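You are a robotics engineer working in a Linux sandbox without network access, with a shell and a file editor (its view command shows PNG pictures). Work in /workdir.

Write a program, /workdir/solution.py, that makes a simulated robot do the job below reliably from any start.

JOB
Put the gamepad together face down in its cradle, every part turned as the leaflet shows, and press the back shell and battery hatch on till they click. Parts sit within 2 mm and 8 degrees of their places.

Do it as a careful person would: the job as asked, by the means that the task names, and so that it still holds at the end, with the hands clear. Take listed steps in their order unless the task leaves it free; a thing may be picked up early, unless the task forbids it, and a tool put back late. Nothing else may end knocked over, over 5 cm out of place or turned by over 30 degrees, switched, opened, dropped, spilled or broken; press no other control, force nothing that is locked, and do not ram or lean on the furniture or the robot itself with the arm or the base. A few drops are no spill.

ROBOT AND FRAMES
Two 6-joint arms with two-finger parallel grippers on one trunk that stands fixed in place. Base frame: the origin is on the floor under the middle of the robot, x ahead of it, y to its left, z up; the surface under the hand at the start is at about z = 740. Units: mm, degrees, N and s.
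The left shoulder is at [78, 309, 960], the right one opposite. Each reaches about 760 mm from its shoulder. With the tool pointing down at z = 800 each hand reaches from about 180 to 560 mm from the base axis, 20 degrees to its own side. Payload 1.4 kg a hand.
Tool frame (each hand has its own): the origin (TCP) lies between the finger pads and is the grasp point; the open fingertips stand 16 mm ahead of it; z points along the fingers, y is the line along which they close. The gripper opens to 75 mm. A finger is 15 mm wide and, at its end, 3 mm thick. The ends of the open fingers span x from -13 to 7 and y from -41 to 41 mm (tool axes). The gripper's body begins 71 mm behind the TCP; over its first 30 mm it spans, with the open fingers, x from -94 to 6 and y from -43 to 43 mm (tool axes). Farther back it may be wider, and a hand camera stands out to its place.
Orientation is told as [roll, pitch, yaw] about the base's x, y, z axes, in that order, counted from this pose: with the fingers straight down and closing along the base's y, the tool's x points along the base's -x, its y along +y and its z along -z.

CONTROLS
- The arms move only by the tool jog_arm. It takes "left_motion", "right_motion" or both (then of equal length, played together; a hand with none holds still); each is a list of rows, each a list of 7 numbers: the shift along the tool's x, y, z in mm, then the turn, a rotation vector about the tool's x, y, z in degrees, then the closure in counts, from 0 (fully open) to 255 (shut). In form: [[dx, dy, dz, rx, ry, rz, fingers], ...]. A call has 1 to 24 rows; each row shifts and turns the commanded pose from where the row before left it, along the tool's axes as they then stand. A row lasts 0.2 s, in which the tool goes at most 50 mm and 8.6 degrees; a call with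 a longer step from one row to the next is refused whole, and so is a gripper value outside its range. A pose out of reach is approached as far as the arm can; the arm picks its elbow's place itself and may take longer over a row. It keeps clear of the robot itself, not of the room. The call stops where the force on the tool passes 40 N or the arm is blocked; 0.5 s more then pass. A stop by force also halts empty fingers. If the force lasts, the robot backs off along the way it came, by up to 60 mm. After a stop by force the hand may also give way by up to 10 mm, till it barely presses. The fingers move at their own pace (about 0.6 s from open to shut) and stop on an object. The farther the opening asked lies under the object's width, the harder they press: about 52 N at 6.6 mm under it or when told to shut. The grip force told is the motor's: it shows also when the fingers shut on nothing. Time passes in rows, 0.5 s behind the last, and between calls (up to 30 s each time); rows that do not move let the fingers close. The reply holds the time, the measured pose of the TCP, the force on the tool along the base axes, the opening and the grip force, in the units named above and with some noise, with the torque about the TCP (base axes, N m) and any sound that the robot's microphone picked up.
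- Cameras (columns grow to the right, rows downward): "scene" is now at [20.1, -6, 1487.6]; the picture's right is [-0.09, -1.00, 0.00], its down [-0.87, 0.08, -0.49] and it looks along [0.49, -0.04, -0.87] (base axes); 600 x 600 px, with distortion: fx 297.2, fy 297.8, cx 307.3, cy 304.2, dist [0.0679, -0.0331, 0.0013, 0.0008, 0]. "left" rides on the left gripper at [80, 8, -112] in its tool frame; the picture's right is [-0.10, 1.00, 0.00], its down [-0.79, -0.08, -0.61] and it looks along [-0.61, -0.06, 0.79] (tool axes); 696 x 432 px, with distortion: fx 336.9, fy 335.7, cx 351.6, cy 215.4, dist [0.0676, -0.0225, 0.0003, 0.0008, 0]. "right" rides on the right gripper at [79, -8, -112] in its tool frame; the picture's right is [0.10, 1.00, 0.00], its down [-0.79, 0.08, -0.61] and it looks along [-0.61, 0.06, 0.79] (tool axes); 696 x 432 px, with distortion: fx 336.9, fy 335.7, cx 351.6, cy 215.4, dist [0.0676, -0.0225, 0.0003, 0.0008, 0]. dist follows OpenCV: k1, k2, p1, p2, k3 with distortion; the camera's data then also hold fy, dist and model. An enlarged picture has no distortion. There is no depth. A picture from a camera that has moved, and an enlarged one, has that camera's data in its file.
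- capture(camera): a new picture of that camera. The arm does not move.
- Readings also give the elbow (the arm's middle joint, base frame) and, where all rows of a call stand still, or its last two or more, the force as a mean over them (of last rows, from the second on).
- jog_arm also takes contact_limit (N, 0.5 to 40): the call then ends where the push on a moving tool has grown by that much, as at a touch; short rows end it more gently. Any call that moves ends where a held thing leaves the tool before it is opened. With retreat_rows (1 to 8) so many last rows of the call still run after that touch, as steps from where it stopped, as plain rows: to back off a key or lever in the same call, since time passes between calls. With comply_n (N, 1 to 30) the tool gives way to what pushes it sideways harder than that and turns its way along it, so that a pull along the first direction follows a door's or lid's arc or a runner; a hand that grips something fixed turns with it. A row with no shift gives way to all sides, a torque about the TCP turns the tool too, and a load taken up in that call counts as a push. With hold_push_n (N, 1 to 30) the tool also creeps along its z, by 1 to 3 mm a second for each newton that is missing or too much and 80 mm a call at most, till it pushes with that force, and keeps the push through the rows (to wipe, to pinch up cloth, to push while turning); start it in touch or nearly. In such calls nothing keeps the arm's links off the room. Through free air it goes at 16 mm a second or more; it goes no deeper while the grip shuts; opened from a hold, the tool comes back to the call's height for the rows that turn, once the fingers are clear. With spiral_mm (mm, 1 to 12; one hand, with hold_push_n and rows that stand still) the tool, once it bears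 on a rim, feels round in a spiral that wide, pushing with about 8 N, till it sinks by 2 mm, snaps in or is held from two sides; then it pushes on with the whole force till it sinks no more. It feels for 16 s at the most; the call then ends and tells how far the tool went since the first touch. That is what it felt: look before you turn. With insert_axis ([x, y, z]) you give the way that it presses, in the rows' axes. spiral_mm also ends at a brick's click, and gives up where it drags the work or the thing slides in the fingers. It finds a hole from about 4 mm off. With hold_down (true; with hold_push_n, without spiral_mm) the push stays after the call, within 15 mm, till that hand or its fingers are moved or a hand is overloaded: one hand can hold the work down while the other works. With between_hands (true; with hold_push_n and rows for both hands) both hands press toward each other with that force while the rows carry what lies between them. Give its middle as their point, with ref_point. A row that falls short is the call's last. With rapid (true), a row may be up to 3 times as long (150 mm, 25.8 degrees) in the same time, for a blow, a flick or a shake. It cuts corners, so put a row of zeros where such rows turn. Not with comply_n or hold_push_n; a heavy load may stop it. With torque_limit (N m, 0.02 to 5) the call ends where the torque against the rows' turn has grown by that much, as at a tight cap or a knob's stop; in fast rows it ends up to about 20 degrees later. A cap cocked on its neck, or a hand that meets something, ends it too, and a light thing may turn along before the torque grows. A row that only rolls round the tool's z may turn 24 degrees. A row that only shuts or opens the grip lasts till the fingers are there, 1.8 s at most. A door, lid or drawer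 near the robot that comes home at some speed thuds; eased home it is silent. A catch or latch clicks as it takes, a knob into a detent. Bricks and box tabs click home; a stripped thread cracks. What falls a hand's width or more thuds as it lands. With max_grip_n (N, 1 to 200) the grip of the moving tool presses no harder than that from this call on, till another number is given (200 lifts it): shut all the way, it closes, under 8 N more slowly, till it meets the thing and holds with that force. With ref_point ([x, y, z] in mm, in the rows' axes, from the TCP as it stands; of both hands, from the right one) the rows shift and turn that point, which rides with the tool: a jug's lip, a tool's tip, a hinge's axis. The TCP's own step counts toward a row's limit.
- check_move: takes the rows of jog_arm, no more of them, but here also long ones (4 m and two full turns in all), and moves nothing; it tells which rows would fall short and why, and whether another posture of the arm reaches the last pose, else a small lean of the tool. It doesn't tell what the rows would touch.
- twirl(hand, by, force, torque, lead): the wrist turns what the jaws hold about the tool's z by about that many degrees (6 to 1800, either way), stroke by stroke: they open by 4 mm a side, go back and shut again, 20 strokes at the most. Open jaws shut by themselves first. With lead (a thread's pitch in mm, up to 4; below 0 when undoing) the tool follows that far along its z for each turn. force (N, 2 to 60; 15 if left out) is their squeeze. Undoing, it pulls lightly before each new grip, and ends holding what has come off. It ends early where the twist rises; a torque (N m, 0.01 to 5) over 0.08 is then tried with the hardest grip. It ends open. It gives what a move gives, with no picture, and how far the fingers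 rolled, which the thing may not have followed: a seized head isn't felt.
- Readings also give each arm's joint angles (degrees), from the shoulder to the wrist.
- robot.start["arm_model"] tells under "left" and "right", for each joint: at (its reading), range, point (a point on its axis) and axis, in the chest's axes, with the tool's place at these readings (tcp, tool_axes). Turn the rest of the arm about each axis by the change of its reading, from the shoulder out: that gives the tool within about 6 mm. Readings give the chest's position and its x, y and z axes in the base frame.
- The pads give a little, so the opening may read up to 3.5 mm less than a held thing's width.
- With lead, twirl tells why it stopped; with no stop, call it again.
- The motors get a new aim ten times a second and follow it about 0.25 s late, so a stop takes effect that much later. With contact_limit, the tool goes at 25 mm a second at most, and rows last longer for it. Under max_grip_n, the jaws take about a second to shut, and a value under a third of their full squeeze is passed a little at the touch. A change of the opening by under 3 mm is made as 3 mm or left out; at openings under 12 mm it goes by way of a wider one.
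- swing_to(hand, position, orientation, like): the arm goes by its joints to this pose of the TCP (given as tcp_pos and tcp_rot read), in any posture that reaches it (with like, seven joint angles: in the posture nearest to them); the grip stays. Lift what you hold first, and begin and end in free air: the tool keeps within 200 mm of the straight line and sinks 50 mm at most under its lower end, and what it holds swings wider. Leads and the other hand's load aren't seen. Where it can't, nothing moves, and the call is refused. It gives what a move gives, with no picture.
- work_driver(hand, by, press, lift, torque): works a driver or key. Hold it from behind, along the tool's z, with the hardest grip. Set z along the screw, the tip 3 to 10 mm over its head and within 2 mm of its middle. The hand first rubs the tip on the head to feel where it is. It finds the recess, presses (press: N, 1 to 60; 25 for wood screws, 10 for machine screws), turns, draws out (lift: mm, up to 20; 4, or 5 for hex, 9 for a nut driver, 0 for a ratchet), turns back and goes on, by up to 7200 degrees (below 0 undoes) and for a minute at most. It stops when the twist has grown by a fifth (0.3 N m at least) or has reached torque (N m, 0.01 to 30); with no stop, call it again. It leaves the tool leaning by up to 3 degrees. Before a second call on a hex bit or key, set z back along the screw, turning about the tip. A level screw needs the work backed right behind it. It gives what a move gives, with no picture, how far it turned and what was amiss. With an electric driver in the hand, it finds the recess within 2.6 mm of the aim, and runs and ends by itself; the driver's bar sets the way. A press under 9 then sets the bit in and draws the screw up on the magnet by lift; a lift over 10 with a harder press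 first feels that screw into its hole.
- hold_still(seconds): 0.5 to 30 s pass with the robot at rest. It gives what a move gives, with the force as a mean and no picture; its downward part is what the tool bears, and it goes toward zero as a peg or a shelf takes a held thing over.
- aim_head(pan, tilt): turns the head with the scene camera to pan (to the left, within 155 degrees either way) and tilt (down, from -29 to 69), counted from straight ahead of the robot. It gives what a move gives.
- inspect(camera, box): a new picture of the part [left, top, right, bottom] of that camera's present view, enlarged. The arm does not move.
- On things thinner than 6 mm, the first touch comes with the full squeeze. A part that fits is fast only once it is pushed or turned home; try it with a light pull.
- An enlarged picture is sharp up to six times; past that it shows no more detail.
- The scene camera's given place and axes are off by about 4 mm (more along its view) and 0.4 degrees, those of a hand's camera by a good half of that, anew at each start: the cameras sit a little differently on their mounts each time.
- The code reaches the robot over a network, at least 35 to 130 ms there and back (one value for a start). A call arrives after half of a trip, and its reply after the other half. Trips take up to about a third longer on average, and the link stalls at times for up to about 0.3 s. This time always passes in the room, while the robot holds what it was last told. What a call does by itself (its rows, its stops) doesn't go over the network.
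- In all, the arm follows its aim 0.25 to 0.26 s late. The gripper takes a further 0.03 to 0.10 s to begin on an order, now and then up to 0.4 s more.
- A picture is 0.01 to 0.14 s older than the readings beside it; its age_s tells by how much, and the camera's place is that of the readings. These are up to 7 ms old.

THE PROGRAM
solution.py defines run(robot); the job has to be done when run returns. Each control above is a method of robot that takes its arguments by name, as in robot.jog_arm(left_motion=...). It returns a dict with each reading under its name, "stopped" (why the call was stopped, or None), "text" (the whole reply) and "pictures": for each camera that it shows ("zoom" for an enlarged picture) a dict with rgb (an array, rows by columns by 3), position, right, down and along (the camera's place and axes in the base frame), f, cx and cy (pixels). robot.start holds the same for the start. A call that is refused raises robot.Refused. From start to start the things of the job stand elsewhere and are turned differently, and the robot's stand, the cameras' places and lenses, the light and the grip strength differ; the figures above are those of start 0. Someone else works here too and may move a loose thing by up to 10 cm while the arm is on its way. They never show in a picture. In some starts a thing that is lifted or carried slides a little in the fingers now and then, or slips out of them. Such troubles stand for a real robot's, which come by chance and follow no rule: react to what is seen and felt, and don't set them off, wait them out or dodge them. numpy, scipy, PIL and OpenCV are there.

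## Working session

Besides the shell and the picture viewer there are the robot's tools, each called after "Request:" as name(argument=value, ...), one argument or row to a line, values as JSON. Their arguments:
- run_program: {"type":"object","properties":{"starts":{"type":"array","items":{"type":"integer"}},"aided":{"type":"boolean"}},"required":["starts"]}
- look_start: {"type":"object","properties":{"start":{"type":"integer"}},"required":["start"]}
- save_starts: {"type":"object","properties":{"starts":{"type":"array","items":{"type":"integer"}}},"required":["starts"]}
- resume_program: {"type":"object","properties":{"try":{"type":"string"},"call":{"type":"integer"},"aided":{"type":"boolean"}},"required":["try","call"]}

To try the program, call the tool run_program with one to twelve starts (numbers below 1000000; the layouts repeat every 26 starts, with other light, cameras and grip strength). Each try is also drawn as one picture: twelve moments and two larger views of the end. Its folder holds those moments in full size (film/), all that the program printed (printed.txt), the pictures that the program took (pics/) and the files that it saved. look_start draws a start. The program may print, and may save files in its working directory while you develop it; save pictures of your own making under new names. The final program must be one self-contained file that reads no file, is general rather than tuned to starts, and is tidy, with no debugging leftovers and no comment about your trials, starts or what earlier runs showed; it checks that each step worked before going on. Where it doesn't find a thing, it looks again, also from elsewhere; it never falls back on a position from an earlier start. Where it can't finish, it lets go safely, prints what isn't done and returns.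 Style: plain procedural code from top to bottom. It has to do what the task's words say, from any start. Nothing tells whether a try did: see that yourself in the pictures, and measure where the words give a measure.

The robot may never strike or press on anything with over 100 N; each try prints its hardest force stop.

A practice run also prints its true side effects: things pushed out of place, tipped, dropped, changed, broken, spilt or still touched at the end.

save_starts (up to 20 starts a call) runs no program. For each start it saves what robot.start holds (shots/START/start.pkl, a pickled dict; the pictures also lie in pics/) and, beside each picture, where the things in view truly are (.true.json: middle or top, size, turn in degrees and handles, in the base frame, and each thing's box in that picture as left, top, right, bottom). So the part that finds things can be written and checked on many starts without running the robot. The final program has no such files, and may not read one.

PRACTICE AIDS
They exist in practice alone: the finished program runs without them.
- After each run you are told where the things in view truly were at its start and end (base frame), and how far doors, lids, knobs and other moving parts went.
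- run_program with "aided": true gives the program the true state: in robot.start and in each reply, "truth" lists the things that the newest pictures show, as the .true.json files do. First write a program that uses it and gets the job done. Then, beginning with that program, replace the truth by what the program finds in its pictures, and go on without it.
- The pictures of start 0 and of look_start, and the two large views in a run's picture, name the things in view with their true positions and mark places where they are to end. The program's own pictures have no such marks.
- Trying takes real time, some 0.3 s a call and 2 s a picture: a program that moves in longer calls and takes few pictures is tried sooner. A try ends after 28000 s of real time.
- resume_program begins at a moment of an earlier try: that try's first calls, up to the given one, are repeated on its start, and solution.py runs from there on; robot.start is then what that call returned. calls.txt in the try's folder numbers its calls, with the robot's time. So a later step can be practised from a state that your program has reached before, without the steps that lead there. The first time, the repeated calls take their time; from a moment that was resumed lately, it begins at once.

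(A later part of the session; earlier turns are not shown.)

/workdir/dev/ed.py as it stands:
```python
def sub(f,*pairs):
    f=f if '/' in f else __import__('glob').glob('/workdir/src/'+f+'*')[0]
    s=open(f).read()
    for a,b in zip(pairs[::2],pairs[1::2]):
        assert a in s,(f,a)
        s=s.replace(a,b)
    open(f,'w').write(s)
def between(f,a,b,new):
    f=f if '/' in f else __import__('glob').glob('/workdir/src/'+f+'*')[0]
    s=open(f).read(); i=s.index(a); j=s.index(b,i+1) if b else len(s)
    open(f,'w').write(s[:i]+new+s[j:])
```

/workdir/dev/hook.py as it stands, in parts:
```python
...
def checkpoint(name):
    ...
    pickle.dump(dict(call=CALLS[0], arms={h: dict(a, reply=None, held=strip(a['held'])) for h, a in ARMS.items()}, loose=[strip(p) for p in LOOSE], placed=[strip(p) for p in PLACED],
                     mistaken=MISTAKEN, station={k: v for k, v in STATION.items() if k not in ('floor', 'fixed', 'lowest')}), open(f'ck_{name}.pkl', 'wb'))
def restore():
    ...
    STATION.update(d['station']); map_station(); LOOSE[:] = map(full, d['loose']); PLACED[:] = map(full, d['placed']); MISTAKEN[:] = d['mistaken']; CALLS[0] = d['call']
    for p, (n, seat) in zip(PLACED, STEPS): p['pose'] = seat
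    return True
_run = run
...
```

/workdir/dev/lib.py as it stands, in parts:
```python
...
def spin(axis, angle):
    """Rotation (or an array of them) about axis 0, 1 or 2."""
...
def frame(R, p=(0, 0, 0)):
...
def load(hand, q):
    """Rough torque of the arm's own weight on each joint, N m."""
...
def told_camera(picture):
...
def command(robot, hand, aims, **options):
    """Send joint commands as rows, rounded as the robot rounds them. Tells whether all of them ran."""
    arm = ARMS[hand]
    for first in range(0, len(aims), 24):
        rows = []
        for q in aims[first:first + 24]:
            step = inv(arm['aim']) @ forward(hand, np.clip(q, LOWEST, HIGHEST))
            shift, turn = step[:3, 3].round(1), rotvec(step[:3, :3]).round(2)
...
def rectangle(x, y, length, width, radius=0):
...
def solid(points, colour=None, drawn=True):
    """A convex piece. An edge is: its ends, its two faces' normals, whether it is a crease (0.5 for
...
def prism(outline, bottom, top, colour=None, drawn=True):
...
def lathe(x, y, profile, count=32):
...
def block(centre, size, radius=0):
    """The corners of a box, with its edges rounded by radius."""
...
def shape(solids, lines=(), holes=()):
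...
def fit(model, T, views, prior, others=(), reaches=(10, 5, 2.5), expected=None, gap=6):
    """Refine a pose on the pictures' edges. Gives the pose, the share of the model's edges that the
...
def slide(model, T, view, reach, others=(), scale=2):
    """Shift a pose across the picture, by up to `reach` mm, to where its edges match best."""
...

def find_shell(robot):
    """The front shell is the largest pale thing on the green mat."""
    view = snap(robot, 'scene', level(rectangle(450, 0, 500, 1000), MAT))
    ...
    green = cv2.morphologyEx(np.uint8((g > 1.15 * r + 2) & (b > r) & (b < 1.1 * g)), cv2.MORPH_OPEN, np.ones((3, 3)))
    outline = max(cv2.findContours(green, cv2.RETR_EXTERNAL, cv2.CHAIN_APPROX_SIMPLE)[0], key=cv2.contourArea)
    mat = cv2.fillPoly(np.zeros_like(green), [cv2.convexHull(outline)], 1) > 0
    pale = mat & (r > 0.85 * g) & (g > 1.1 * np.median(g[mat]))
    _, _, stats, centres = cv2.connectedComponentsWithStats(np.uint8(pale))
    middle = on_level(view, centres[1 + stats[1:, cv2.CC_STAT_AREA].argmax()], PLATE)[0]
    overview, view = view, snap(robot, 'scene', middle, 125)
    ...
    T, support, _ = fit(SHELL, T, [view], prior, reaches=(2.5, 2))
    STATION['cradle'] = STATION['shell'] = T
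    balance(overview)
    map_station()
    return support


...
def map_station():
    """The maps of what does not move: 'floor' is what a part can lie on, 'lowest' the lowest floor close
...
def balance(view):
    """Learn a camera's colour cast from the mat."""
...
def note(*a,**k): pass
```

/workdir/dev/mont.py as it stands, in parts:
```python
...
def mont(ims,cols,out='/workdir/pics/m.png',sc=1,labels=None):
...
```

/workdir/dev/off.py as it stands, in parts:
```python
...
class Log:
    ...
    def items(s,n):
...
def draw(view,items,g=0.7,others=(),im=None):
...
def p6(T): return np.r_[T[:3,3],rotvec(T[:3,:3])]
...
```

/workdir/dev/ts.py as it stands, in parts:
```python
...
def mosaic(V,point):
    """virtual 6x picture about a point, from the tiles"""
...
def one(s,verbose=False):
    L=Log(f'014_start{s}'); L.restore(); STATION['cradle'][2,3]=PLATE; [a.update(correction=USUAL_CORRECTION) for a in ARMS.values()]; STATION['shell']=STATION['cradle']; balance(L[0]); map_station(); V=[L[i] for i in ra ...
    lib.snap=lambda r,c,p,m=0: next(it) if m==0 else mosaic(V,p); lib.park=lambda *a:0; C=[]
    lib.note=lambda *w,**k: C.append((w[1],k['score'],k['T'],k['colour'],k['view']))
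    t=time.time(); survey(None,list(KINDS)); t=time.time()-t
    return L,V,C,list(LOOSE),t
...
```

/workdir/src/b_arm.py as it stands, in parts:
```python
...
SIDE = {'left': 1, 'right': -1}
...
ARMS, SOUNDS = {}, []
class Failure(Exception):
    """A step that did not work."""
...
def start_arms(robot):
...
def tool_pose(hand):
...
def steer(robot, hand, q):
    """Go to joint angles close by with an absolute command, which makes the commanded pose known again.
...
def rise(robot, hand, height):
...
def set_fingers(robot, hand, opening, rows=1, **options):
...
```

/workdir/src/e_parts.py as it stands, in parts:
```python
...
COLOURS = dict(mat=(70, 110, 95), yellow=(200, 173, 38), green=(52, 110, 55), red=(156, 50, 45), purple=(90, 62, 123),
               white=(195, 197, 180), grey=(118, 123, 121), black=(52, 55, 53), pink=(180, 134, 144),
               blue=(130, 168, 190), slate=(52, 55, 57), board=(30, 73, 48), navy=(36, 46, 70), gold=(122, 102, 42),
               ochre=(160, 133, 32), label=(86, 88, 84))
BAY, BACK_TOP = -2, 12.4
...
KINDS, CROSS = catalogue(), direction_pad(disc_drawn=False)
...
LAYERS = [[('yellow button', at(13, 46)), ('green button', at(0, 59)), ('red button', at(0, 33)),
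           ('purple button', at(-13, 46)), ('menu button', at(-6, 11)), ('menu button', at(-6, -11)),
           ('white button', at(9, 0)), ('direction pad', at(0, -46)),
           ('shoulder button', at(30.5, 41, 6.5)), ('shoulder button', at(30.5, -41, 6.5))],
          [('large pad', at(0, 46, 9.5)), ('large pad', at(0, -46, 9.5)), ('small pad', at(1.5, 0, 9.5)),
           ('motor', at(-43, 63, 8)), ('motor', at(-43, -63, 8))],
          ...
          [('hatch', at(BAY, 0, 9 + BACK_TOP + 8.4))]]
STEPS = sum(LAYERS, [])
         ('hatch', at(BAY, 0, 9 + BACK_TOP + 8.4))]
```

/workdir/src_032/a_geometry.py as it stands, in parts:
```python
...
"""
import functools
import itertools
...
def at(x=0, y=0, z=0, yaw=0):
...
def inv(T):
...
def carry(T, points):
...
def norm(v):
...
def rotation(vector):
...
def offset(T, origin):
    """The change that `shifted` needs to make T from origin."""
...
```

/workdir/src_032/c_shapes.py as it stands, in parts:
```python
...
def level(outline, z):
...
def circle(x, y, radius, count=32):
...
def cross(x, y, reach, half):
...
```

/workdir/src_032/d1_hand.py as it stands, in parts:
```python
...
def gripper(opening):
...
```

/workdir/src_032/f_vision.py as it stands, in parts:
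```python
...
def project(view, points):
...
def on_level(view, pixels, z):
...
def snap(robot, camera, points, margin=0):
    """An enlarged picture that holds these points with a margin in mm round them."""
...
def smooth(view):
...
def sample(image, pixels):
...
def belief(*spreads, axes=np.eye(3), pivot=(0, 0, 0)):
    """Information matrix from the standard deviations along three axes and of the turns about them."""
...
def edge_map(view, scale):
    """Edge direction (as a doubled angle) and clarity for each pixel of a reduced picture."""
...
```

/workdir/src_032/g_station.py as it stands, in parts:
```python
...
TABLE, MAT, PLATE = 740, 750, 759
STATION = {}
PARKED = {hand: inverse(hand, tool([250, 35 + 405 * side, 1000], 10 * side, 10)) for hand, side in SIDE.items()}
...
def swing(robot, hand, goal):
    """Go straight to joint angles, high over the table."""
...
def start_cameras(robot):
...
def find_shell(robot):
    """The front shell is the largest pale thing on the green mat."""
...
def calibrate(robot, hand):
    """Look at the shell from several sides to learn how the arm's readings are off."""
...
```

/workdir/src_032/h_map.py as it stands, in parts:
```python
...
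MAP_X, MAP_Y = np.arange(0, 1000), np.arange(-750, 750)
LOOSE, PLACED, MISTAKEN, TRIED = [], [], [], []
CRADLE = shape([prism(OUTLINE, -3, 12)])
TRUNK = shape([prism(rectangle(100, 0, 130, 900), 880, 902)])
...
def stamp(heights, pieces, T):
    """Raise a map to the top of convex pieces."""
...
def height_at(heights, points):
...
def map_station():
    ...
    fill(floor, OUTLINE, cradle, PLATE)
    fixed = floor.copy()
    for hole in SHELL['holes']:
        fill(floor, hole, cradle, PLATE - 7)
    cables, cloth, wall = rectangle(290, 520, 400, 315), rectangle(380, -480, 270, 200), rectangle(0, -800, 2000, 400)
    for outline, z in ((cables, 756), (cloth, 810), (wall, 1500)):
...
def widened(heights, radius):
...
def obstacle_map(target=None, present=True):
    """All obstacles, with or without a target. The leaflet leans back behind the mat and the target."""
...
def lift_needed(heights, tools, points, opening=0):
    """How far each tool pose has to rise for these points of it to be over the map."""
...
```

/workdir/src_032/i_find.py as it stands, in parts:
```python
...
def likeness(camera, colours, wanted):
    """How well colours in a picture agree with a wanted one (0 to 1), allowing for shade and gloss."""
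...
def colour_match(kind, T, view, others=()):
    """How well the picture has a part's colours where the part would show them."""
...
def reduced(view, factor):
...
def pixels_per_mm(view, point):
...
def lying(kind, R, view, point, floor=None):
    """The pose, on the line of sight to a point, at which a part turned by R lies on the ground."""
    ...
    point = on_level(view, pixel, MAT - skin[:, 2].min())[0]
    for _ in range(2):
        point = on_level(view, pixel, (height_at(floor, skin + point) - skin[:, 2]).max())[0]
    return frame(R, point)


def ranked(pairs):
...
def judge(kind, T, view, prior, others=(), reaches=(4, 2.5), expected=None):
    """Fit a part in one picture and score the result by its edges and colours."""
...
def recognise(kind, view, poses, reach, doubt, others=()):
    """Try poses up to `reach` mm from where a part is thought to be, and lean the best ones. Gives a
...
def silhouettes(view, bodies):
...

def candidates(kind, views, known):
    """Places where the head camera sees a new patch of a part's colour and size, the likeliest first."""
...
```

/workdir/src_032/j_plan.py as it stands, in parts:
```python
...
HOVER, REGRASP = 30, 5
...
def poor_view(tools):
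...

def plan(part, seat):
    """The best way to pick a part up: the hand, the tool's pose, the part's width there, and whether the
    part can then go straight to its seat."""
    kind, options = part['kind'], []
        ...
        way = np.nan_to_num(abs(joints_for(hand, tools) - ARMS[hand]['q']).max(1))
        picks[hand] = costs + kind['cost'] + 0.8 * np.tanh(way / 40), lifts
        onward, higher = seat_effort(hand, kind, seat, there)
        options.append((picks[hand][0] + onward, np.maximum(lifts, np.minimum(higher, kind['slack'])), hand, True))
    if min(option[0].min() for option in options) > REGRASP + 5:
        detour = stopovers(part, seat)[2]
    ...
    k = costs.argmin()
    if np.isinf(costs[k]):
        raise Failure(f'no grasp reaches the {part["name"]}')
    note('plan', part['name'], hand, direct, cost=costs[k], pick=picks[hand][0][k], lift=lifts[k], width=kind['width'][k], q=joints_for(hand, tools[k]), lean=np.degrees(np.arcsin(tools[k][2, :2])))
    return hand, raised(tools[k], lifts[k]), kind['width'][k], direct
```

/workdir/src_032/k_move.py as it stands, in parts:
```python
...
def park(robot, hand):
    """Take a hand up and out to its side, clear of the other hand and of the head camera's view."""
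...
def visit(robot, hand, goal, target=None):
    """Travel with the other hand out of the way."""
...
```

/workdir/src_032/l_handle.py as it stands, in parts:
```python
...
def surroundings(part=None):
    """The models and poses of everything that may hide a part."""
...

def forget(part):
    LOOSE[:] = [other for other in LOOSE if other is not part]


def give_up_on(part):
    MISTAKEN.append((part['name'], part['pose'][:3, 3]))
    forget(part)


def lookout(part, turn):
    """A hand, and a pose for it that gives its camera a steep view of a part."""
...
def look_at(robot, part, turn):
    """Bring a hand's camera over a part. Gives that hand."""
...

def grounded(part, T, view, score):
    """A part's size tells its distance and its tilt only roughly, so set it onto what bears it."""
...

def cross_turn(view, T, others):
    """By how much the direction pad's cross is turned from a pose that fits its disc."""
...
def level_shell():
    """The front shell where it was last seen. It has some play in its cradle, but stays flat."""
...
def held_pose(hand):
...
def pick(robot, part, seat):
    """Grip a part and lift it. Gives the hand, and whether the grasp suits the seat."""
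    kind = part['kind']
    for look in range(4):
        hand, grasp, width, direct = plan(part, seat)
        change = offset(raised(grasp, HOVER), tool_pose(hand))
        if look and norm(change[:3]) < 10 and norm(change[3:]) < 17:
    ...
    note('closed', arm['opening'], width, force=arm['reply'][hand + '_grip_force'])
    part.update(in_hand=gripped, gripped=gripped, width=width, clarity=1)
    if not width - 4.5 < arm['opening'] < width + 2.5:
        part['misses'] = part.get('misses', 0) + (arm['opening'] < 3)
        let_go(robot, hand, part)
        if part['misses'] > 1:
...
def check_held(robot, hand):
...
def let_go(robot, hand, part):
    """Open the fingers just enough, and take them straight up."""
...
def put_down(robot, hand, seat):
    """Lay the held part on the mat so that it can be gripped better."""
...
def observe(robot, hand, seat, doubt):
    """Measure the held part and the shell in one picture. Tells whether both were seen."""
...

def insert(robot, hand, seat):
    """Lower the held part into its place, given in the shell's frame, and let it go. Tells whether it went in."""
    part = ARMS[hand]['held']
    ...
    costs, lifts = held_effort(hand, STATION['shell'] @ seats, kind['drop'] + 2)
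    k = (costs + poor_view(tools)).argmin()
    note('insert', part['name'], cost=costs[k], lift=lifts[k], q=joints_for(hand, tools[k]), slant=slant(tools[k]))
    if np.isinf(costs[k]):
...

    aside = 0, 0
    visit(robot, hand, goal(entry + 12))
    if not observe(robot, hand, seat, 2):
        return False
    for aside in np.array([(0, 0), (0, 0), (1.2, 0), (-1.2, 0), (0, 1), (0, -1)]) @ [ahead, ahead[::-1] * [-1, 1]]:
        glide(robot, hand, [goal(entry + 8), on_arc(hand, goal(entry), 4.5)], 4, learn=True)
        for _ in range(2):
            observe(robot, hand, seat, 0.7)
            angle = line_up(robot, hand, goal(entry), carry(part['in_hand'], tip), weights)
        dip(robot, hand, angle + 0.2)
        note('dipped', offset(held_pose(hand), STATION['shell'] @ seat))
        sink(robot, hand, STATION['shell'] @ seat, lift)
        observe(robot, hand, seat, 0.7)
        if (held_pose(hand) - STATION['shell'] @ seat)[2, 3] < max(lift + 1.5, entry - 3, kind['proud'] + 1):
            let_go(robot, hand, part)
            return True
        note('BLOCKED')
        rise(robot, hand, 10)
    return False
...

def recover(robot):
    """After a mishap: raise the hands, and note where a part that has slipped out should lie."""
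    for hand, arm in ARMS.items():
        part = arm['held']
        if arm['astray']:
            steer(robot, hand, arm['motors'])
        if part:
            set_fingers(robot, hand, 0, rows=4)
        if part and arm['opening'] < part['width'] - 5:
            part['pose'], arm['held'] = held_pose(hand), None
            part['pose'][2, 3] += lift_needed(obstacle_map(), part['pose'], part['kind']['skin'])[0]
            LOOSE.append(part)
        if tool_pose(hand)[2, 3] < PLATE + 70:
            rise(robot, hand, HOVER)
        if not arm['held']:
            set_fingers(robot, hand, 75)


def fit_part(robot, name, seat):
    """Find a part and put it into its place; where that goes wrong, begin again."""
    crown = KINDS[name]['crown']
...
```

```bash
cd /workdir/dev; cat > e34.py <<'EOF'
from ed import *
sub('e_parts',"""STEPS = sum(LAYERS, [])
         ('hatch', at(BAY, 0, 9 + BACK_TOP + 8.4))]
""","STEPS = sum(LAYERS, [])\n")
sub('h_map',"LOOSE, PLACED, MISTAKEN, TRIED = [], [], [], []","LOOSE, PLACED, MISTAKEN, TRIED, LOST = [], [], [], [], set()",
"""    cables, cloth,""","""    STATION['cradle area'] = widened(np.uint8(floor > PLATE - 0.5), 4)
    cables, cloth,""")
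# the holes are filled before: build the area from the fixed copy
sub('h_map',"""    STATION['cradle area'] = widened(np.uint8(floor > PLATE - 0.5), 4)
""","","""    fixed = floor.copy()
""","""    fixed, STATION['cradle area'] = floor.copy(), widened(np.uint8(floor > PLATE - 0.5), 4)
""")
between('i_find','def candidates(',None,'''def evenly_lit(view, kind, known):
    """A picture with the broad shadows on the mat and the table taken out, for a part much smaller than they."""
    if kind['model']['radius'] > 20:
        return view
    red, green, _ = np.moveaxis(smooth(view) * STATION['gain', view['camera']], 2, 0)
    light = np.maximum(green / np.where(green > 1.15 * red, COLOURS['mat'][1], COLOURS['white'][1]), silhouettes(view, known))
    light = cv2.medianBlur(np.uint8(100 * light.clip(0.3, 1)), 2 * int(30 * ground_scale(view)) + 1)
    plain = {key: view[key] for key in ('camera', 'pose', 'f', 'size', 'centre', 'blockers')}
    return dict(plain, rgb=view['rgb'] * np.float32(100 / light[..., None]))


def ground_scale(view):
    """Pixels per mm on the mat in the middle of a picture."""
    return pixels_per_mm(view, on_level(view, view['size'] / 2, MAT)[0])


def candidates(kind, views, known):
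    """Places where the pictures show a new patch of a part's colour and size, the likeliest first."""
    found, radius = [], min(kind['model']['radius'], 40)
    for view in views:
        small = reduced(view, 2)
        scale, new = ground_scale(small), 1 - widened(silhouettes(small, known + view['blockers']), 2)
        like = likeness(view['camera'], smooth(small), COLOURS[kind['colour']]) * new
        inner, outer = (cv2.GaussianBlur(like, (0, 0), k * radius * scale) for k in (0.35, 1.1))
        edges = edge_map(small, 1) * new[..., None]
        edges = cv2.GaussianBlur(np.dstack([edges, norm(edges)]), (0, 0), 0.6 * radius * scale)
        response = (inner - 0.5 * outer) * np.minimum((edges[..., 2] - norm(edges[..., :2])) * radius * scale / 1.5, 1)
        peaks = (response == widened(response, int(radius * scale))) & (response > 0.01)
        pixels = np.argwhere(peaks)[:, ::-1]
        if len(pixels):
            around = np.vstack([(0, 0), circle(0, 0, (1.15 * kind['model']['radius'] + 3) * scale, 10)])
            blurred = cv2.GaussianBlur(smooth(small), (0, 0), 0.15 * radius * scale)
            colours = np.log(sample(blurred, pixels[:, None] + around) + 12)
            standing_out = np.sort(norm(colours[:, 1:] - colours[:, :1]), axis=1)[:, 2]
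            found += zip(response[peaks] * np.clip(standing_out / 0.2, 0.2, 1), on_level(small, pixels, MAT + 10))
    places = []
    for _, point in ranked(found):
        x, y, _ = carry(inv(STATION['cradle']), point)
        if -205 < x < 262 and -440 < y < 345 and all(norm(point - other) > radius for other in places):
            places.append(point)
    return places


def overlap(heights, kind, T):
    return np.mean(height_at(heights, carry(T, kind['skin'])) > 0)


def credit(name, T, in_cradle):
    """How far to believe in a loose part at a pose: not where a placed one is, and in the cradle only if it
    may have fallen there."""
    kind = KINDS[name]
    for other in PLACED:
        nearest = 10 if other['name'] == name else 5 * (kind['model']['radius'] < 20)
        if norm(T[:3, 3] - (STATION['shell'] @ other['pose'])[:3, 3]) < nearest:
            return 0
    return 1 if in_cradle else 1 - overlap(STATION['cradle area'], kind, T) ** 2


def missing(name, parts=()):
    """How many more parts of a kind are needed than there are in place or in a list."""
    return sum(step == name for step, _ in STEPS) - sum(part['name'] == name for part in [*PLACED, *parts])


def work_place():
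    """Points all over the mat and the table round it."""
    return carry(STATION['cradle'], level(list(itertools.product((-80, 140), (240, 40, -160, -340))), 0))


def head_views(robot):
    for hand in SIDE:
        park(robot, hand)
    return [snap(robot, 'scene', point) for point in work_place()]


def survey(robot, views, names, in_cradle=False):
    """Find the loose parts of these kinds anew in pictures of the work place."""
    LOOSE[:] = [part for part in LOOSE if part['name'] not in names]
    claimed, seen = STATION['fixed'] * (STATION['fixed'] > PLATE + 20), []
    for part in LOOSE:
        stamp(claimed, part['kind']['model']['solids'], part['pose'])
    known = [(part['kind']['model'], part['pose']) for part in LOOSE] + [(TRUNK, at())]
    known += [(gripper(75), tool_pose(hand)) for hand in SIDE] * (views[0]['camera'] == 'scene')
    known += [(CRADLE, STATION['cradle'])] * (not in_cradle)
    for name in [name for name in KINDS if name in names]:
        kind, radius = KINDS[name], KINDS[name]['model']['radius']
        known += [(kind['model'], STATION['shell'] @ part['pose']) for part in PLACED if part['name'] == name]
        sure, tiles = 0.56 if radius < 30 else 0.43, [evenly_lit(view, kind, known) for view in views]
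        mistaken = [place for other, place in MISTAKEN if other == name]
        for point in candidates(kind, tiles, known)[:12 + len(mistaken)]:
            if missing(name, LOOSE + [part for part in seen if part['score'] > sure]) <= 0:
                break
            view = min(tiles, key=lambda v: abs(project(v, point) / v['size'] - 0.5).max())
            room = (view['size'] / 2 - abs(project(view, point) - view['size'] / 2)).min() / pixels_per_mm(view, point)
            if view['camera'] == 'scene' and (radius > 50 or room < 1.2 * radius):
                view = evenly_lit(snap(robot, 'scene', point, 1.6 * radius), kind, known)
            poses = [lying(kind, R, view, point) for R in kind['lies']]
            score, T = recognise(kind, view, poses, min(radius * 0.7, 14) + radius ** 2 / 130, 2)
            T = lying(kind, T[:3, :3], view, T[:3, 3])
            score *= credit(name, T, in_cradle) * 0.6 ** sum(norm(T[:3, 3] - place) < radius for place in mistaken)
            note('candidate', name, view=view, items=[(kind['model'], T)], score=score, T=T, colour=colour_match(kind, T, view))
            if not any(part['score'] > score and norm(T[:3, 3] - part['pose'][:3, 3]) < radius / 2 for part in seen):
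                seen = [part for part in seen if part['name'] != name or norm(T[:3, 3] - part['pose'][:3, 3]) > radius / 2]
                seen.append(dict(name=name, kind=kind, pose=T, score=score, eye=view['pose'][:3, 3], handled=False, misses=0))
        known += [(kind['model'], part['pose']) for part in seen if part['name'] == name and part['score'] > sure]
    for part in sorted(seen, key=lambda p: -p['score']):
        if missing(part['name'], LOOSE) > 0 and part['score'] * (1 - overlap(claimed, part['kind'], part['pose'])) > 0.2:
            LOOSE.append(part)
            stamp(claimed, part['kind']['model']['solids'], part['pose'])


''')
sub('i_find',"""    plain = {key: view[key] for key in ('camera', 'pose', 'f', 'size', 'centre', 'blockers')}""","""    plain = {key: view[key] for key in ('camera', 'pose', 'f', 'size', 'centre', 'blockers')}""")
sub('j_plan','''def plan(part, seat):
    """The best way to pick a part up: the hand, the tool's pose, the part's width there, and whether the
    part can then go straight to its seat."""''','''def plan(part, seat, inertia):
    """The best way to pick a part up: the hand, the tool's pose, the part's width there, and the effort of
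    seating it then (None if it has to be gripped anew first). `inertia` favours the arms' present postures."""''',
"0.8 * np.tanh(way / 40)","inertia * np.tanh(way / 40)",
"kind['width'][k], direct\n","kind['width'][k], costs[k] - picks[hand][0][k] if direct else None\n",
"""    if min(option[0].min() for option in options) > REGRASP + 5:""","""    if min(option[0].min() for option in options) > REGRASP + 4 + inertia:""")
EOF
python3 e34.py; grep -n "def level\b" -A4 ../src/*.py; grep -n "radius" ../src/c_shapes.py
```

```text
../src/c_shapes.py:3:def level(outline, z):
../src/c_shapes.py-4-    return np.c_[outline, np.full(len(outline), float(z))]
../src/c_shapes.py-5-
../src/c_shapes.py-6-
../src/c_shapes.py-7-def circle(x, y, radius, count=32):
7:def circle(x, y, radius, count=32):
9:    return np.c_[x + radius * np.cos(angles), y + radius * np.sin(angles)]
12:def rectangle(x, y, length, width, radius=0):
13:    arc = np.linspace(0, np.pi / 2, 5 if radius else 1)
14:    corners = [np.c_[x + i * (length / 2 - radius) + radius * np.cos(arc + k * np.pi / 2),
15:                     y + j * (width / 2 - radius) + radius * np.sin(arc + k * np.pi / 2)]
55:    return np.vstack([level(circle(x, y, radius, count), z) for radius, z in profile])
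58:def block(centre, size, radius=0):
59:    """The corners of a box, with its edges rounded by radius."""
60:    steps = np.radians([0, 30, 60, 90] if radius > 1 else [0, 45, 90] if radius else [0])
63:    return ((np.array(size) / 2 - radius + radius * np.array(arc)) * signs[:, None]).reshape(-1, 3) + centre
85:def ring(x, y, radius, z, up=1):
86:    return line(level(circle(x, y, radius, 16), z), (0, 0, up))
106:                first=np.cumsum([0] + [len(s['planes']) for s in solids[:-1]]), radius=norm(points).max())
```

```bash
cd /workdir/dev; cat > e35.py <<'EOF'
from ed import *
sub('h_map','floor > PLATE - 0.5), 4)','floor > PLATE - 0.2), 4)')
sub('l_handle','''    MISTAKEN.append((part['name'], part['pose'][:3, 3]))
    forget(part)
''','''    MISTAKEN.append((part['name'], part['pose'][:3, 3]))
    if part['handled']:
        LOST.add(part['name'])
    forget(part)
''')
between('l_handle','def grounded(','def cross_turn(','''def hand_views(robot):
    """Pictures of the work place from close by, as far as the hands reach."""
    views = []
    for point in work_place():
        try:
            hand = look_at(robot, dict(name='work place', kind=KINDS['back shell'], pose=at(*point)), 0)
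            views.append(snap(robot, hand, point, 150))
        except Failure:
            recover(robot)
    return views


def grounded(part, T, view, score):
    """A part's size tells its distance and its tilt only roughly, so set it onto what bears it, on the line
    of sight on which it was last seen."""
    kind, point, sight = part['kind'], T[:3, 3], part['pose'][:3, 3] - part['eye']
    ups = (kind['lies'][:, 2] @ kind['symmetries'][:, :3, :3]).reshape(-1, 3) @ T[:3, :3].T
    tilt = np.degrees(np.cross(ups[ups[:, 2].argmax()], [0, 0, 1]))
    floors = STATION['lowest'], widened(obstacle_map(part, False), 1), STATION['floor']

    def merit(result):
        aside = norm(np.cross(result[1][:3, 3] - part['eye'], sight)) / norm(sight)
        return result[0] * (1 - 0.01 * abs(result[1][2, 3] - point[2])) * (2 + np.exp(-0.5 * (aside / 4) ** 2))

    if norm(tilt) < 10:
        flats = [lying(kind, rotation(tilt) @ T[:3, :3], view, point, floor) for floor in floors]
        fits = [judge(kind, P, view, belief(2, 2, 0.1, 0.2, 0.2, 10), surroundings(part), (8, 4, 2.5))
                for P in {round(P[2, 3]): P for P in flats}.values()]
        flat_score, flat = max(fits, key=merit)
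        note('  flat', scores=np.array([f[0] for f in fits]), free=score, tilt=tilt, dz=np.array([f[1][2, 3] - point[2] for f in fits]), chosen=flat[2, 3])
        if max(fit_[0] for fit_ in fits) > 0.88 * score:
            return flat
    low, high = (lying(kind, T[:3, :3], view, point, floor) for floor in floors[:2])
    return sorted([low, T, high], key=lambda P: P[2, 3])[1]


def examine(robot, hand, part, doubt, any_way_up=True):
    """Find a loose part, up to `doubt` mm from where it is thought to be. Tells how clearly it was seen."""
    kind, point = part['kind'], part['pose'][:3, 3]
    view = snap(robot, hand, point, kind['model']['radius'] + doubt + 2)
    poses, floors = [part['pose']], (STATION['floor'], STATION['lowest'])
    for R in kind['lies'] if any_way_up else []:
        high, low = (lying(kind, R, view, point, floor) for floor in floors)
        poses += [high] + [low] * int(high[2, 3] - low[2, 3] > 4)
    score, T = recognise(kind, view, poses, doubt, 3, surroundings(part))
    if any_way_up and score < 0.5 and kind['model']['radius'] < 27:
        poses = [lying(kind, R, view, point) for R in kind['tumbled']]
        other_score, P = recognise(kind, view, poses, doubt, 3, surroundings(part))
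        note('  tumbled', score=score, other=other_score)
        score, T = (other_score, P) if other_score > 1.1 * score else (score, T)
    if score > 0.3:
        T = grounded(part, T, view, score)
    score *= credit(part['name'], T, part['handled'] or part['name'] in LOST)
    note('examine', part['name'], view=view, items=[(kind['model'], T)], score=score, off=offset(T, part['pose']), T=T, up=T[2, :3])
    if score > 0.3:
        part.update(pose=T, eye=view['pose'][:3, 3])
    return score


def find(robot, name, seat):
    """A loose part of this kind, seen from close by, or None. A doubtful one is taken only if no better one
    turns up."""
    doubtful = []
    for attempt in range(10):
        parts = [part for part in LOOSE if part['name'] == name]
        if parts:
            part = min(parts, key=lambda p: norm(p['pose'][:3, 3] - seat[:3, 3]) - 1000 * p['handled'])
            for turn in (0, 45):
                score = examine(robot, look_at(robot, part, turn), part, 14)
                if score > (0.3 if part['handled'] else 0.45):
                    return part
                if score > 0.3:
                    doubtful.append((score, dict(part)))
            give_up_on(part)
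        if attempt > 2 and doubtful:
            LOOSE.append(ranked(doubtful)[0][1])
            return LOOSE[-1]
        if attempt % 3 == 0:
            survey(robot, head_views(robot), [other for other in KINDS if missing(other) > 0])
        else:
            survey(robot, (head_views if attempt % 3 == 1 else hand_views)(robot), [name], name in LOST)
    return None


''')
sub('l_handle','''    """Grip a part and lift it. Gives the hand, and whether the grasp suits the seat."""
    kind = part['kind']
    for look in range(4):
        hand, grasp, width, direct = plan(part, seat)
''','''    """Grip a part and lift it. Gives the hand, and the effort planned for seating the part as it is held, if
    that can be done."""
    kind = part['kind']
    for look in range(5):
        hand, grasp, width, planned = plan(part, seat, 0.8 + 0.8 * look ** 2)
''','''    part.update(in_hand=gripped, gripped=gripped, width=width, clarity=1)
    if not width - 4.5 < arm['opening'] < width + 2.5:
        part['misses'] = part.get('misses', 0) + (arm['opening'] < 3)
''','''    part.update(in_hand=gripped, gripped=gripped, width=width, clarity=1)
    if not width - 4.5 < arm['opening'] < width + 2.5:
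        part['misses'] += arm['opening'] < 3
''','''    forget(part)
    arm['held'] = part
    rise(robot, hand, HOVER)
    return hand, check_held(robot, hand) and direct
''','''    forget(part)
    arm['held'], part['handled'] = part, True
    rise(robot, hand, HOVER)
    return hand, planned if check_held(robot, hand) else None
''','''def insert(robot, hand, seat):
    """Lower the held part into its place, given in the shell's frame, and let it go. Tells whether it went in."""''',
'''def insert(robot, hand, seat, planned):
    """Lower the held part into its place, given in the shell's frame, and let it go. Tells whether it went in.
    A part that sits in the fingers much worse than planned is not tried."""''',
'''    k = (costs + poor_view(tools)).argmin()
''','''    costs += poor_view(tools)
    k = costs.argmin()
''','''    if np.isinf(costs[k]):
        return False
    TRIED.append((hand, tools[k]))
''','''    TRIED.extend((hand, T) for T in (tools if np.isinf(costs[k]) else [tools[k]]))
    if costs[k] > planned + 6:
        return False
''','''    aside = 0, 0
    visit(robot, hand, goal(entry + 12))
    if not observe(robot, hand, seat, 2):
        return False
''','''    def in_order(doubt):
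        seen = observe(robot, hand, seat, doubt)
        return seen and norm(offset(STATION['shell'] @ seat @ inv(part['in_hand']), tools[k])[3:]) < 12

    aside = 0, 0
    visit(robot, hand, goal(entry + 12))
    if not in_order(2):
        return False
''','''        observe(robot, hand, seat, 0.7)
        if (held_pose(hand) - STATION['shell'] @ seat)[2, 3] < max(lift + 1.5, entry - 3, kind['proud'] + 1):
            let_go(robot, hand, part)
            return True
        note('BLOCKED')
        rise(robot, hand, 10)
    return False
''','''        observe(robot, hand, seat, 0.7)
        height = (held_pose(hand) - STATION['shell'] @ seat)[2, 3]
        if height < max(lift + 1.5, entry - 3, kind['proud'] + 1):
            let_go(robot, hand, part)
            return True
        note('BLOCKED')
        rise(robot, hand, 10)
        if height > max(entry, lift) + 3.5:
            break
    return False
''')
sub('l_handle','''        for _ in range(2):
            observe(robot, hand, seat, 0.7)
            angle''','''        for _ in range(2):
            observe(robot, hand, seat, 0.7)
            if has_turned():
                return False
            angle''','''    def in_order(doubt):
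        seen = observe(robot, hand, seat, doubt)
        return seen and norm(offset(STATION['shell'] @ seat @ inv(part['in_hand']), tools[k])[3:]) < 12
''','''    def has_turned():
        return norm(offset(goal(0), tools[k])[3:]) > 12
''','''    if not in_order(2):
''','''    if not observe(robot, hand, seat, 2) or has_turned():
''')
between('l_handle','def fit_part(',None,'''def try_fitting(robot, name, seat):
    """Find a part and put it into its place. Gives the part, or None where there is none, and whether it is in."""
    STATION['shell'] = level_shell()
    for hand in SIDE:
        if ARMS[hand]['held']:
            put_down(robot, hand, STATION['shell'] @ seat)
    part = find(robot, name, STATION['shell'] @ seat)
    if not part:
        return None, False
    hand, planned = pick(robot, part, STATION['shell'] @ seat)
    if planned is None or not insert(robot, hand, seat, planned):
        return part, False
    if part['kind']['crown']:
        checkpoint('lying' + name[:4])
        return part, press(robot, carry(STATION['shell'] @ seat, part['kind']['crown']))
    return part, is_seated(robot, hand, part, seat)
''')
between('l_handle','def try_fitting(',None,'''def holding():
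    return [hand for hand in SIDE if ARMS[hand]['held']]


def seat_part(robot, part, seat):
    """Pick a part up and put it into its place. Tells whether it is there."""
    hand, planned = pick(robot, part, STATION['shell'] @ seat)
    if planned is None or not insert(robot, hand, seat, planned):
        return False
    if part['kind']['crown']:
        checkpoint('lying' + part['name'][:4])
        return press(robot, carry(STATION['shell'] @ seat, part['kind']['crown']))
    return is_seated(robot, hand, part, seat)


def fit_part(robot, name, seat):
    """Find a part and put it into its place; where that goes wrong, begin again."""
    del TRIED[:], SOUNDS[:]
    for _ in range(14):
        STATION['shell'] = level_shell()
        try:
            for hand in holding():
                put_down(robot, hand, STATION['shell'] @ seat)
            part = find(robot, name, STATION['shell'] @ seat)
            if not part:
                break
            done = seat_part(robot, part, seat)
            note('SEATED' if done else 'NOT DONE')
        except Failure as trouble:
            note('TROUBLE', trouble)
            recover(robot)
            done = KINDS[name]['crown'] and snapped() and not holding()
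        if done:
            forget(part)
            PLACED.append(dict(part, pose=seat))
            return
    raise Failure(f'the {name} could not be fitted')


def review(robot, placed):
    """Look at a placed part again, since fitting its neighbours may have unseated it. If so, it is loose again."""
    part = dict(placed, pose=STATION['shell'] @ placed['pose'])
    PLACED[:] = [other for other in PLACED if other is not placed]
    LOOSE.append(part)
    try:
        seated = is_seated(robot, look_at(robot, part, 0), part, placed['pose'])
    except Failure:
        recover(robot)
        seated = True
    note('REVIEWED' if seated else 'UNSEATED', part['name'])
    if seated:
        forget(part)
        PLACED.append(placed)


def pending(steps):
    return [(name, seat) for name, seat in steps if not any(np.allclose(part['pose'], seat) for part in PLACED)]


def fit_layer(robot, layer):
    for _ in range(3):
        for name, seat in pending(layer):
            checkpoint(str(len(PLACED)))
            note('STEP', name)
            fit_part(robot, name, seat)
        checkpoint('review' + str(len(PLACED)))
        for placed in PLACED[-len(layer):-1]:
            review(robot, placed)
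        if not pending(layer):
            return
    raise Failure('the parts do not stay in their places')


''')
between('l_handle','def recover(','def holding(','''def recover(robot):
    """After a mishap: raise the hands, and note where a part that has slipped out should lie."""
    for hand, arm in ARMS.items():
        part = arm['held']
        if arm['astray']:
            steer(robot, hand, arm['motors'])
        if part:
            set_fingers(robot, hand, 0, rows=4)
        if part and arm['opening'] < part['width'] - 5:
            part['pose'], arm['held'] = held_pose(hand), None
            part['pose'][2, 3] += lift_needed(obstacle_map(), part['pose'], part['kind']['skin'])[0]
            LOOSE.append(part)
        if tool_pose(hand)[2, 3] < PLATE + 70:
            with contextlib.suppress(Failure):
                rise(robot, hand, HOVER)
        if not arm['held']:
            set_fingers(robot, hand, 75)


''')
sub('a_geometry','import functools','import contextlib\nimport functools')
sub('/workdir/dev/hook.py',"""    for p, (n, seat) in zip(PLACED, STEPS): p['pose'] = seat
""","""    LOST.update(d.get('lost', ()))
    for p in LOOSE + PLACED: p.setdefault('handled', 'width' in p); p.setdefault('misses', 0); p.setdefault('eye', STATION['head'][:3, 3])
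""","mistaken=MISTAKEN,","mistaken=MISTAKEN, lost=LOST,","('floor', 'fixed', 'lowest')","('floor', 'fixed', 'lowest', 'cradle area')")
open('/workdir/src/m_run.py','w').write('''# ---------------------------------------------------------------- the job

def prepare(robot):
    """Find the front shell, calibrate both arms on it, and find the parts."""
    start_arms(robot)
    start_cameras(robot)
    for hand in SIDE:
        swing(robot, hand, PARKED[hand])
    note('shell', find_shell(robot), STATION['cradle'])
    for hand in SIDE:
        calibrate(robot, hand)
        swing(robot, hand, PARKED[hand])
    survey(robot, head_views(robot), KINDS)


def run(robot):
    try:
        if not restore():
            prepare(robot)
        for layer in LAYERS:
            if pending(layer) or RESUME_REVIEW == len(PLACED) == sum(map(len, LAYERS[:LAYERS.index(layer) + 1])):
                fit_layer(robot, layer)
    except Failure as why:
        note('FAILED', why); print('FAILED', why)
    for hand in SIDE: park(robot, hand)
    note('final', view=snap(robot, 'scene', STATION['cradle'][:3, 3], 90))
''')
EOF
python3 e35.py; cat build.sh resume.sh
```

```text
#!/bin/bash
# usage: build.sh [extra.py]  -> solution.py with development hook ; lib.py for offline use
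cd /workdir
(echo "import os; os.environ['OMP_NUM_THREADS']=os.environ['OPENBLAS_NUM_THREADS']='1'"; cat src/*.py $1 dev/hook.py) > solution.py
(cat src/*.py; echo "def note(*a,**k): pass") > dev/lib.py
python3 -c "import ast;ast.parse(open('solution.py').read())"
#!/bin/bash
# usage: resume.sh extra.py run_dir checkpoint -> solution.py that goes on from that checkpoint
cd /workdir; dev/build.sh $1
python3 - $2 $3 <<'E'
import sys,pickle,base64,glob
f=f'runs/{sys.argv[1]}/ck_{sys.argv[2]}.pkl'; b=open(f,'rb').read()
open('solution.py','a').write(f"RESUME = {base64.b64encode(b)!r}\n"); print(f,'call',pickle.loads(b)['call'])
E
```

```bash
cd /workdir/dev; grep -h " shell 0" ../runs/032_*/notes.txt ../runs/027_*/notes.txt | awk '{printf "%s ",$3}'; echo; cat > e36.py <<'EOF'
from ed import *
sub('k_move',"""    if arm['astray']:
        steer(robot, hand, arm['motors'])
""","")
sub('l_handle',"""        if arm['astray']:
            steer(robot, hand, arm['motors'])
        if part:""","""        if arm['astray']:
            steer(robot, hand, arm['motors'])
        if part:""")
sub('b_arm',"""    arm = ARMS[hand]
    reached = turned = arm['q']
""","""    arm = ARMS[hand]
    if arm['astray']:
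        steer(robot, hand, arm['motors'])
    reached = turned = arm['q']
""")
sub('g_station','''def find_shell(robot):
    """The front shell is the largest pale thing on the green mat."""''','''def turn_head(robot, pan):
    robot.aim_head(pan=pan, tilt=60)
    STATION['head'] = told_camera(robot.capture(camera='scene')['pictures']['scene'])


def find_shell(robot):
    """The front shell is the largest pale thing on the green mat."""''',
"""    outline = max(cv2.findContours(green, cv2.RETR_EXTERNAL, cv2.CHAIN_APPROX_SIMPLE)[0], key=cv2.contourArea)
""","""    if not green.any():
        raise Failure('the mat was not found')
    outline = max(cv2.findContours(green, cv2.RETR_EXTERNAL, cv2.CHAIN_APPROX_SIMPLE)[0], key=cv2.contourArea)
""","""    _, _, stats, centres = cv2.connectedComponentsWithStats(np.uint8(pale))
""","""    if not pale.any():
        raise Failure('the mat is empty')
    _, _, stats, centres = cv2.connectedComponentsWithStats(np.uint8(pale))
""","""    STATION['cradle'] = STATION['shell'] = T
    balance(overview)
    map_station()
    return support
""","""    note('shell', support, T)
    if support < 0.3:
        raise Failure('the front shell was not found')
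    STATION['cradle'] = STATION['shell'] = T
    balance(overview)
    map_station()
""")
open('/workdir/src/m_run.py','w').write('''# ---------------------------------------------------------------- the job

def prepare(robot):
    """Find the front shell and calibrate both arms on it. If that fails, look again from another side."""
    for pan in (20, -20, 0):
        try:
            for hand in SIDE:
                swing(robot, hand, PARKED[hand])
            find_shell(robot)
            for hand in SIDE:
                calibrate(robot, hand)
                swing(robot, hand, PARKED[hand])
            return
        except Failure as trouble:
            note('TROUBLE', trouble)
            turn_head(robot, pan)
    raise Failure('the front shell was not seen clearly enough')


def withdraw(robot):
    """Lay down whatever is still held, and take the hands away."""
    for hand in holding():
        with contextlib.suppress(Failure):
            put_down(robot, hand, STATION['shell'] @ dict(STEPS)[ARMS[hand]['held']['name']])
    for hand in SIDE if 'fixed' in STATION else []:
        with contextlib.suppress(Failure):
            park(robot, hand)


def run(robot):
    start_arms(robot)
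    start_cameras(robot)
    try:
        prepare(robot)
        survey(robot, head_views(robot), KINDS)
        for layer in LAYERS:
            fit_layer(robot, layer)
    except Failure as trouble:
        print(f'Stopped: {trouble}. Not fitted: {", ".join(name for name, _ in pending(STEPS))}.')
    withdraw(robot)
''')
open('/workdir/dev/r1.py','w').write('''_final = run
def run(robot):
    if not restore():
        _final(robot)
    else:
        try:
            for k, layer in enumerate(LAYERS):
                if pending(layer) or len(PLACED) == sum(map(len, LAYERS[:k + 1])):
                    fit_layer(robot, layer)
        except Failure as why:
            print('FAILED', why)
        withdraw(robot)
    note('final', view=snap(robot, 'scene', STATION['cradle'][:3, 3], 90))
''')
EOF
python3 e36.py; cd /workdir; dev/build.sh dev/r1.py; cd dev; python3 -m pyflakes lib.py 2>&1 | head; sed -i "s/t=time.time(); survey(None,list(KINDS))/t=time.time(); survey(None,V,list(KINDS))/; s/lib.snap=lambda r,c,p,m=0: next(it) if m==0 else mosaic(V,p)/lib.snap=lambda r,c,p,m=0: mosaic(V,p)/" ts.py; time python3 ts.py
```

```text
0.58 0.63 0.55 0.62 0.59 0.65 0.66 0.61 0.62 0.62 0.64 0.62 0.63 0.65 0.66 0.63 0.62 0.62 
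python3.13: No module named pyflakes
0: n=20 cands=24 11s |  | rej 
2: n=20 cands=25 10s |  | rej 
3: n=20 cands=34 15s |  | rej menu b0.44
4: n=20 cands=22 10s |  | rej should0.39
5: n=20 cands=47 13s | motor sc0.40 d15 t0/41 | rej 
6: n=20 cands=44 13s |  | rej should0.39 menu b0.47
7: n=20 cands=21 8s |  | rej 
8: n=20 cands=41 12s |  | rej 
9: n=20 cands=54 13s | menu button sc0.57 d2 t1/18 | rej menu b0.50
10: n=20 cands=21 8s |  | rej should0.45
11: n=20 cands=22 9s |  | rej should0.44 should0.39
12: n=20 cands=38 10s |  | rej should0.39/workdir/dev/mont.py:12: RuntimeWarning: invalid value encountered in power
  def gam(im,g=0.65): return (255*(im/255.)**g).astype(np.uint8)
/workdir/dev/mont.py:12: RuntimeWarning: invalid value encountered in cast
  def gam(im,g=0.65): return (255*(im/255.)**g).astype(np.uint8)

real	1m9.647s
user	2m12.680s
sys	0m1.405s
```

```bash
cd /workdir/dev; cat > ts2.py <<'EOF'
from ts import *
def job2(a):
    run,s=a; L=Log(f'{run}_start{s}'); L.restore(); STATION['shell']=STATION['cradle']; map_station(); LOOSE.clear()
    for h in SIDE: ARMS[h]['q']=PARKED[h]
    k=[i for i,v in enumerate(L.views) if v['camera']=='scene'][2]; V=[L[i] for i in range(k,k+8)]
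    lib.snap=lambda r,c,p,m=0: mosaic(V,p); C=[]; lib.note=lambda *w,**k: C.append((w[1],k['score'],k['T']))
    survey(None,V,list(KINDS)); old=pickle.load(open(L.dir+'/ck_0.pkl','rb'))['loose']; out=[]
    for p in LOOSE:
        d=min([norm(p['pose'][:3,3]-o['pose'][:3,3]) for o in old if o['name']==p['name']]+[999])
        if d>5 or p['score']<0.5: out.append(f"{p['name']} {p['score']:.2f} {p['pose'][:3,3].round()} d{d:.0f}")
    rej=[f'{c[0][:6]}{c[1]:.2f}' for c in C if not any(c[2] is p['pose'] for p in LOOSE) and c[1]>0.42]
    return f'{s}: n={len(LOOSE)} old={len(old)} '+'; '.join(out)+' | '+' '.join(rej)
if __name__=='__main__':
    from multiprocessing import Pool
    for r in Pool(2).map(job2,[(sys.argv[1],int(s)) for s in sys.argv[2].split(',')]): print(r)
EOF
python3 ts2.py 032 1,2,3,4,5,6,7,8,9,10,11,12
cat > tx.py <<'EOF'
from off import *
import lib,re
# replay lookout examinations: run.start ids
r,s=sys.argv[1].split('.'); L=Log(f'{r}_start{s}'); L.restore(); map_station(); ims=[]
lib.note=lambda *w,**k: print(*w,{a:(round(b,2) if isinstance(b,float) else p6(b) if getattr(b,'shape',0)==(4,4) else b) for a,b in k.items() if a in('score','other','T','up')}) if w[0]!='  flat' else 0
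for n in map(int,sys.argv[2].split(',')):
    w,its=[(w,its) for m,w,its in L.notes if m==n][0]; v=L[n]; lib.snap=lambda *a: v
    kind=KINDS[w[1]]; c=on_level(v,v['size']/2,its[0][1][2,3])[0]
    part=dict(name=w[1],kind=kind,pose=frame(its[0][1][:3,:3],c),eye=STATION['head'][:3,3],handled=False)
    t=time.time(); examine(None,v['camera'],part,14); print(round(time.time()-t,1),'s'); ims.append(draw(v,[(kind['model'],part['pose'])]))
mont(ims,2,sc=0.6)
EOF
python3 tx.py 032.5 172,173,186,187
```

```text
1: n=20 old=20 menu button 0.65 [244. 184. 746.] d161 | 
2: n=20 old=20  | 
3: n=20 old=20  | menu b0.44
4: n=20 old=20  | 
5: n=20 old=20 motor 0.40 [ 549. -126.  758.] d1 | 
6: n=20 old=20  | menu b0.47
7: n=20 old=20 green button 0.40 [293. 209. 747.] d0 | 
8: n=20 old=20 motor 0.47 [561.  -6. 757.] d0 | 
9: n=20 old=20  | menu b0.49
10: n=20 old=20  | should0.45
11: n=20 old=20  | should0.44
12: n=20 old=20  | should0.43
  tumbled {'score': np.float64(0.3), 'other': np.float64(0.42)}
examine motor {'score': np.float64(0.42), 'T': array([ 555.12, -132.78,  755.78,   54.73,  -17.41,  146.43]), 'up': array([ 0.67, -0.06,  0.74])}
2.0 s
  tumbled {'score': np.float64(0.33), 'other': np.float64(0.49)}
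examine motor {'score': np.float64(0.49), 'T': array([ 558.68, -132.31,  751.77,   53.15,  -14.66,  140.82]), 'up': array([ 0.66, -0.  ,  0.75])}
2.1 s
  tumbled {'score': np.float64(0.3), 'other': np.float64(0.42)}
examine motor {'score': np.float64(0.42), 'T': array([ 555.57, -132.7 ,  755.41,   54.2 ,  -17.61,  146.39]), 'up': array([ 0.66, -0.07,  0.75])}
2.1 s
  tumbled {'score': np.float64(0.33), 'other': np.float64(0.49)}
examine motor {'score': np.float64(0.49), 'T': array([ 558.44, -131.92,  751.76,   53.22,  -14.73,  140.81]), 'up': array([ 0.66, -0.  ,  0.75])}
2.1 s
```

View /workdir/pics/m.png

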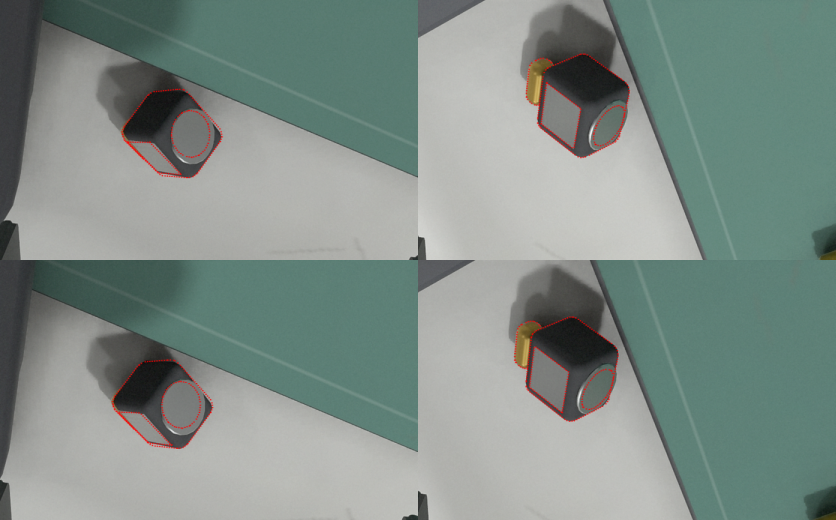

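```bash
cd /workdir/dev; cat > tm2.py <<'EOF'
from off import *
import lib
L=Log('032_start5'); L.restore(); map_station()
def mot(r,h,c=None):
    weight, disc = block((-13.26, 0, 2.4), (5.44, 12, 6.65), 2.44), lathe(0, 0, [(r, 8), (r, h)], 20)
    return shape([solid(block((0, 0, 0), (18.1, 18.04, 15.9), 2.7), 'black'), solid(weight, 'gold'),
                  solid(disc @ spin(1, 90).T), prism(rectangle(0, 0, 12.04, 12.04), 7, 8, 'label')])
T0=frame(rotation([53.15,-14.66,140.82]),[558.68,-132.31,751.77])
for r,h in itertools.product((5.65,6.3,6.7,7,7.3),(9.3,9.55,10)):
    M=mot(r,h); out=[]
    for n in (172,173):
        v=L[n]; T,_=slide(M,T0,v,6); T,s,_=fit(M,T,[v],belief(3,3,3,4,4,4),(),(8,4,2.5),gap=3); out+=[round(s,2),T[:3,3].round(1)]
    print(r,h,*out)
v=L[173]; T,_=slide(M,T0,v,6); T,s,_=fit(M,T,[v],belief(3,3,3,4,4,4),(),(8,4,2.5),gap=3)
for n in (172,173):
    v=L[n];T,_=slide(M,T0,v,6); print(sample(smooth(v),project(v,carry(T,[[9.5,0,0]])))*STATION['gain',v['camera']])
EOF
python3 tm2.py
```

```text
5.65 9.3 0.63 [ 558.2 -131.6  751.4] 0.67 [ 558.6 -132.4  752. ]
5.65 9.55 0.63 [ 558.3 -131.6  751.2] 0.66 [ 558.6 -132.5  752. ]
5.65 10 0.63 [ 558.3 -131.6  751.3] 0.7 [ 558.6 -132.5  752.1]
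6.3 9.3 0.69 [ 557.9 -131.8  751.8] 0.71 [ 558.6 -132.5  752.1]
6.3 9.55 0.69 [ 557.8 -131.8  752. ] 0.74 [ 558.6 -132.6  752.2]
6.3 10 0.68 [ 557.6 -131.8  752.1] 0.74 [ 558.7 -132.4  751.9]
6.7 9.3 0.75 [ 558.2 -131.6  751.3] 0.78 [ 558.5 -132.6  752.3]
6.7 9.55 0.77 [ 558.1 -131.7  751.6] 0.79 [ 558.6 -132.5  752.1]
6.7 10 0.78 [ 558.1 -131.7  751.5] 0.74 [ 558.7 -132.3  751.7]
7 9.3 0.79 [ 558.5 -131.5  750.9] 0.82 [ 558.6 -132.5  752.1]
7 9.55 0.79 [ 558.7 -131.5  750.7] 0.8 [ 558.7 -132.3  751.8]
7 10 0.75 [ 558.6 -131.5  750.8] 0.72 [ 558.7 -132.4  751.8]
7.3 9.3 0.72 [ 559.2 -131.3  750. ] 0.78 [ 558.7 -132.4  751.8]
7.3 9.55 0.71 [ 558.8 -131.4  750.5] 0.77 [ 558.7 -132.3  751.8]
7.3 10 0.7 [ 558.5 -131.5  751. ] 0.69 [ 558.6 -132.5  752. ]
[[[90.72 96.33 91.86]]]
[[[75.87 93.26 81.63]]]
```

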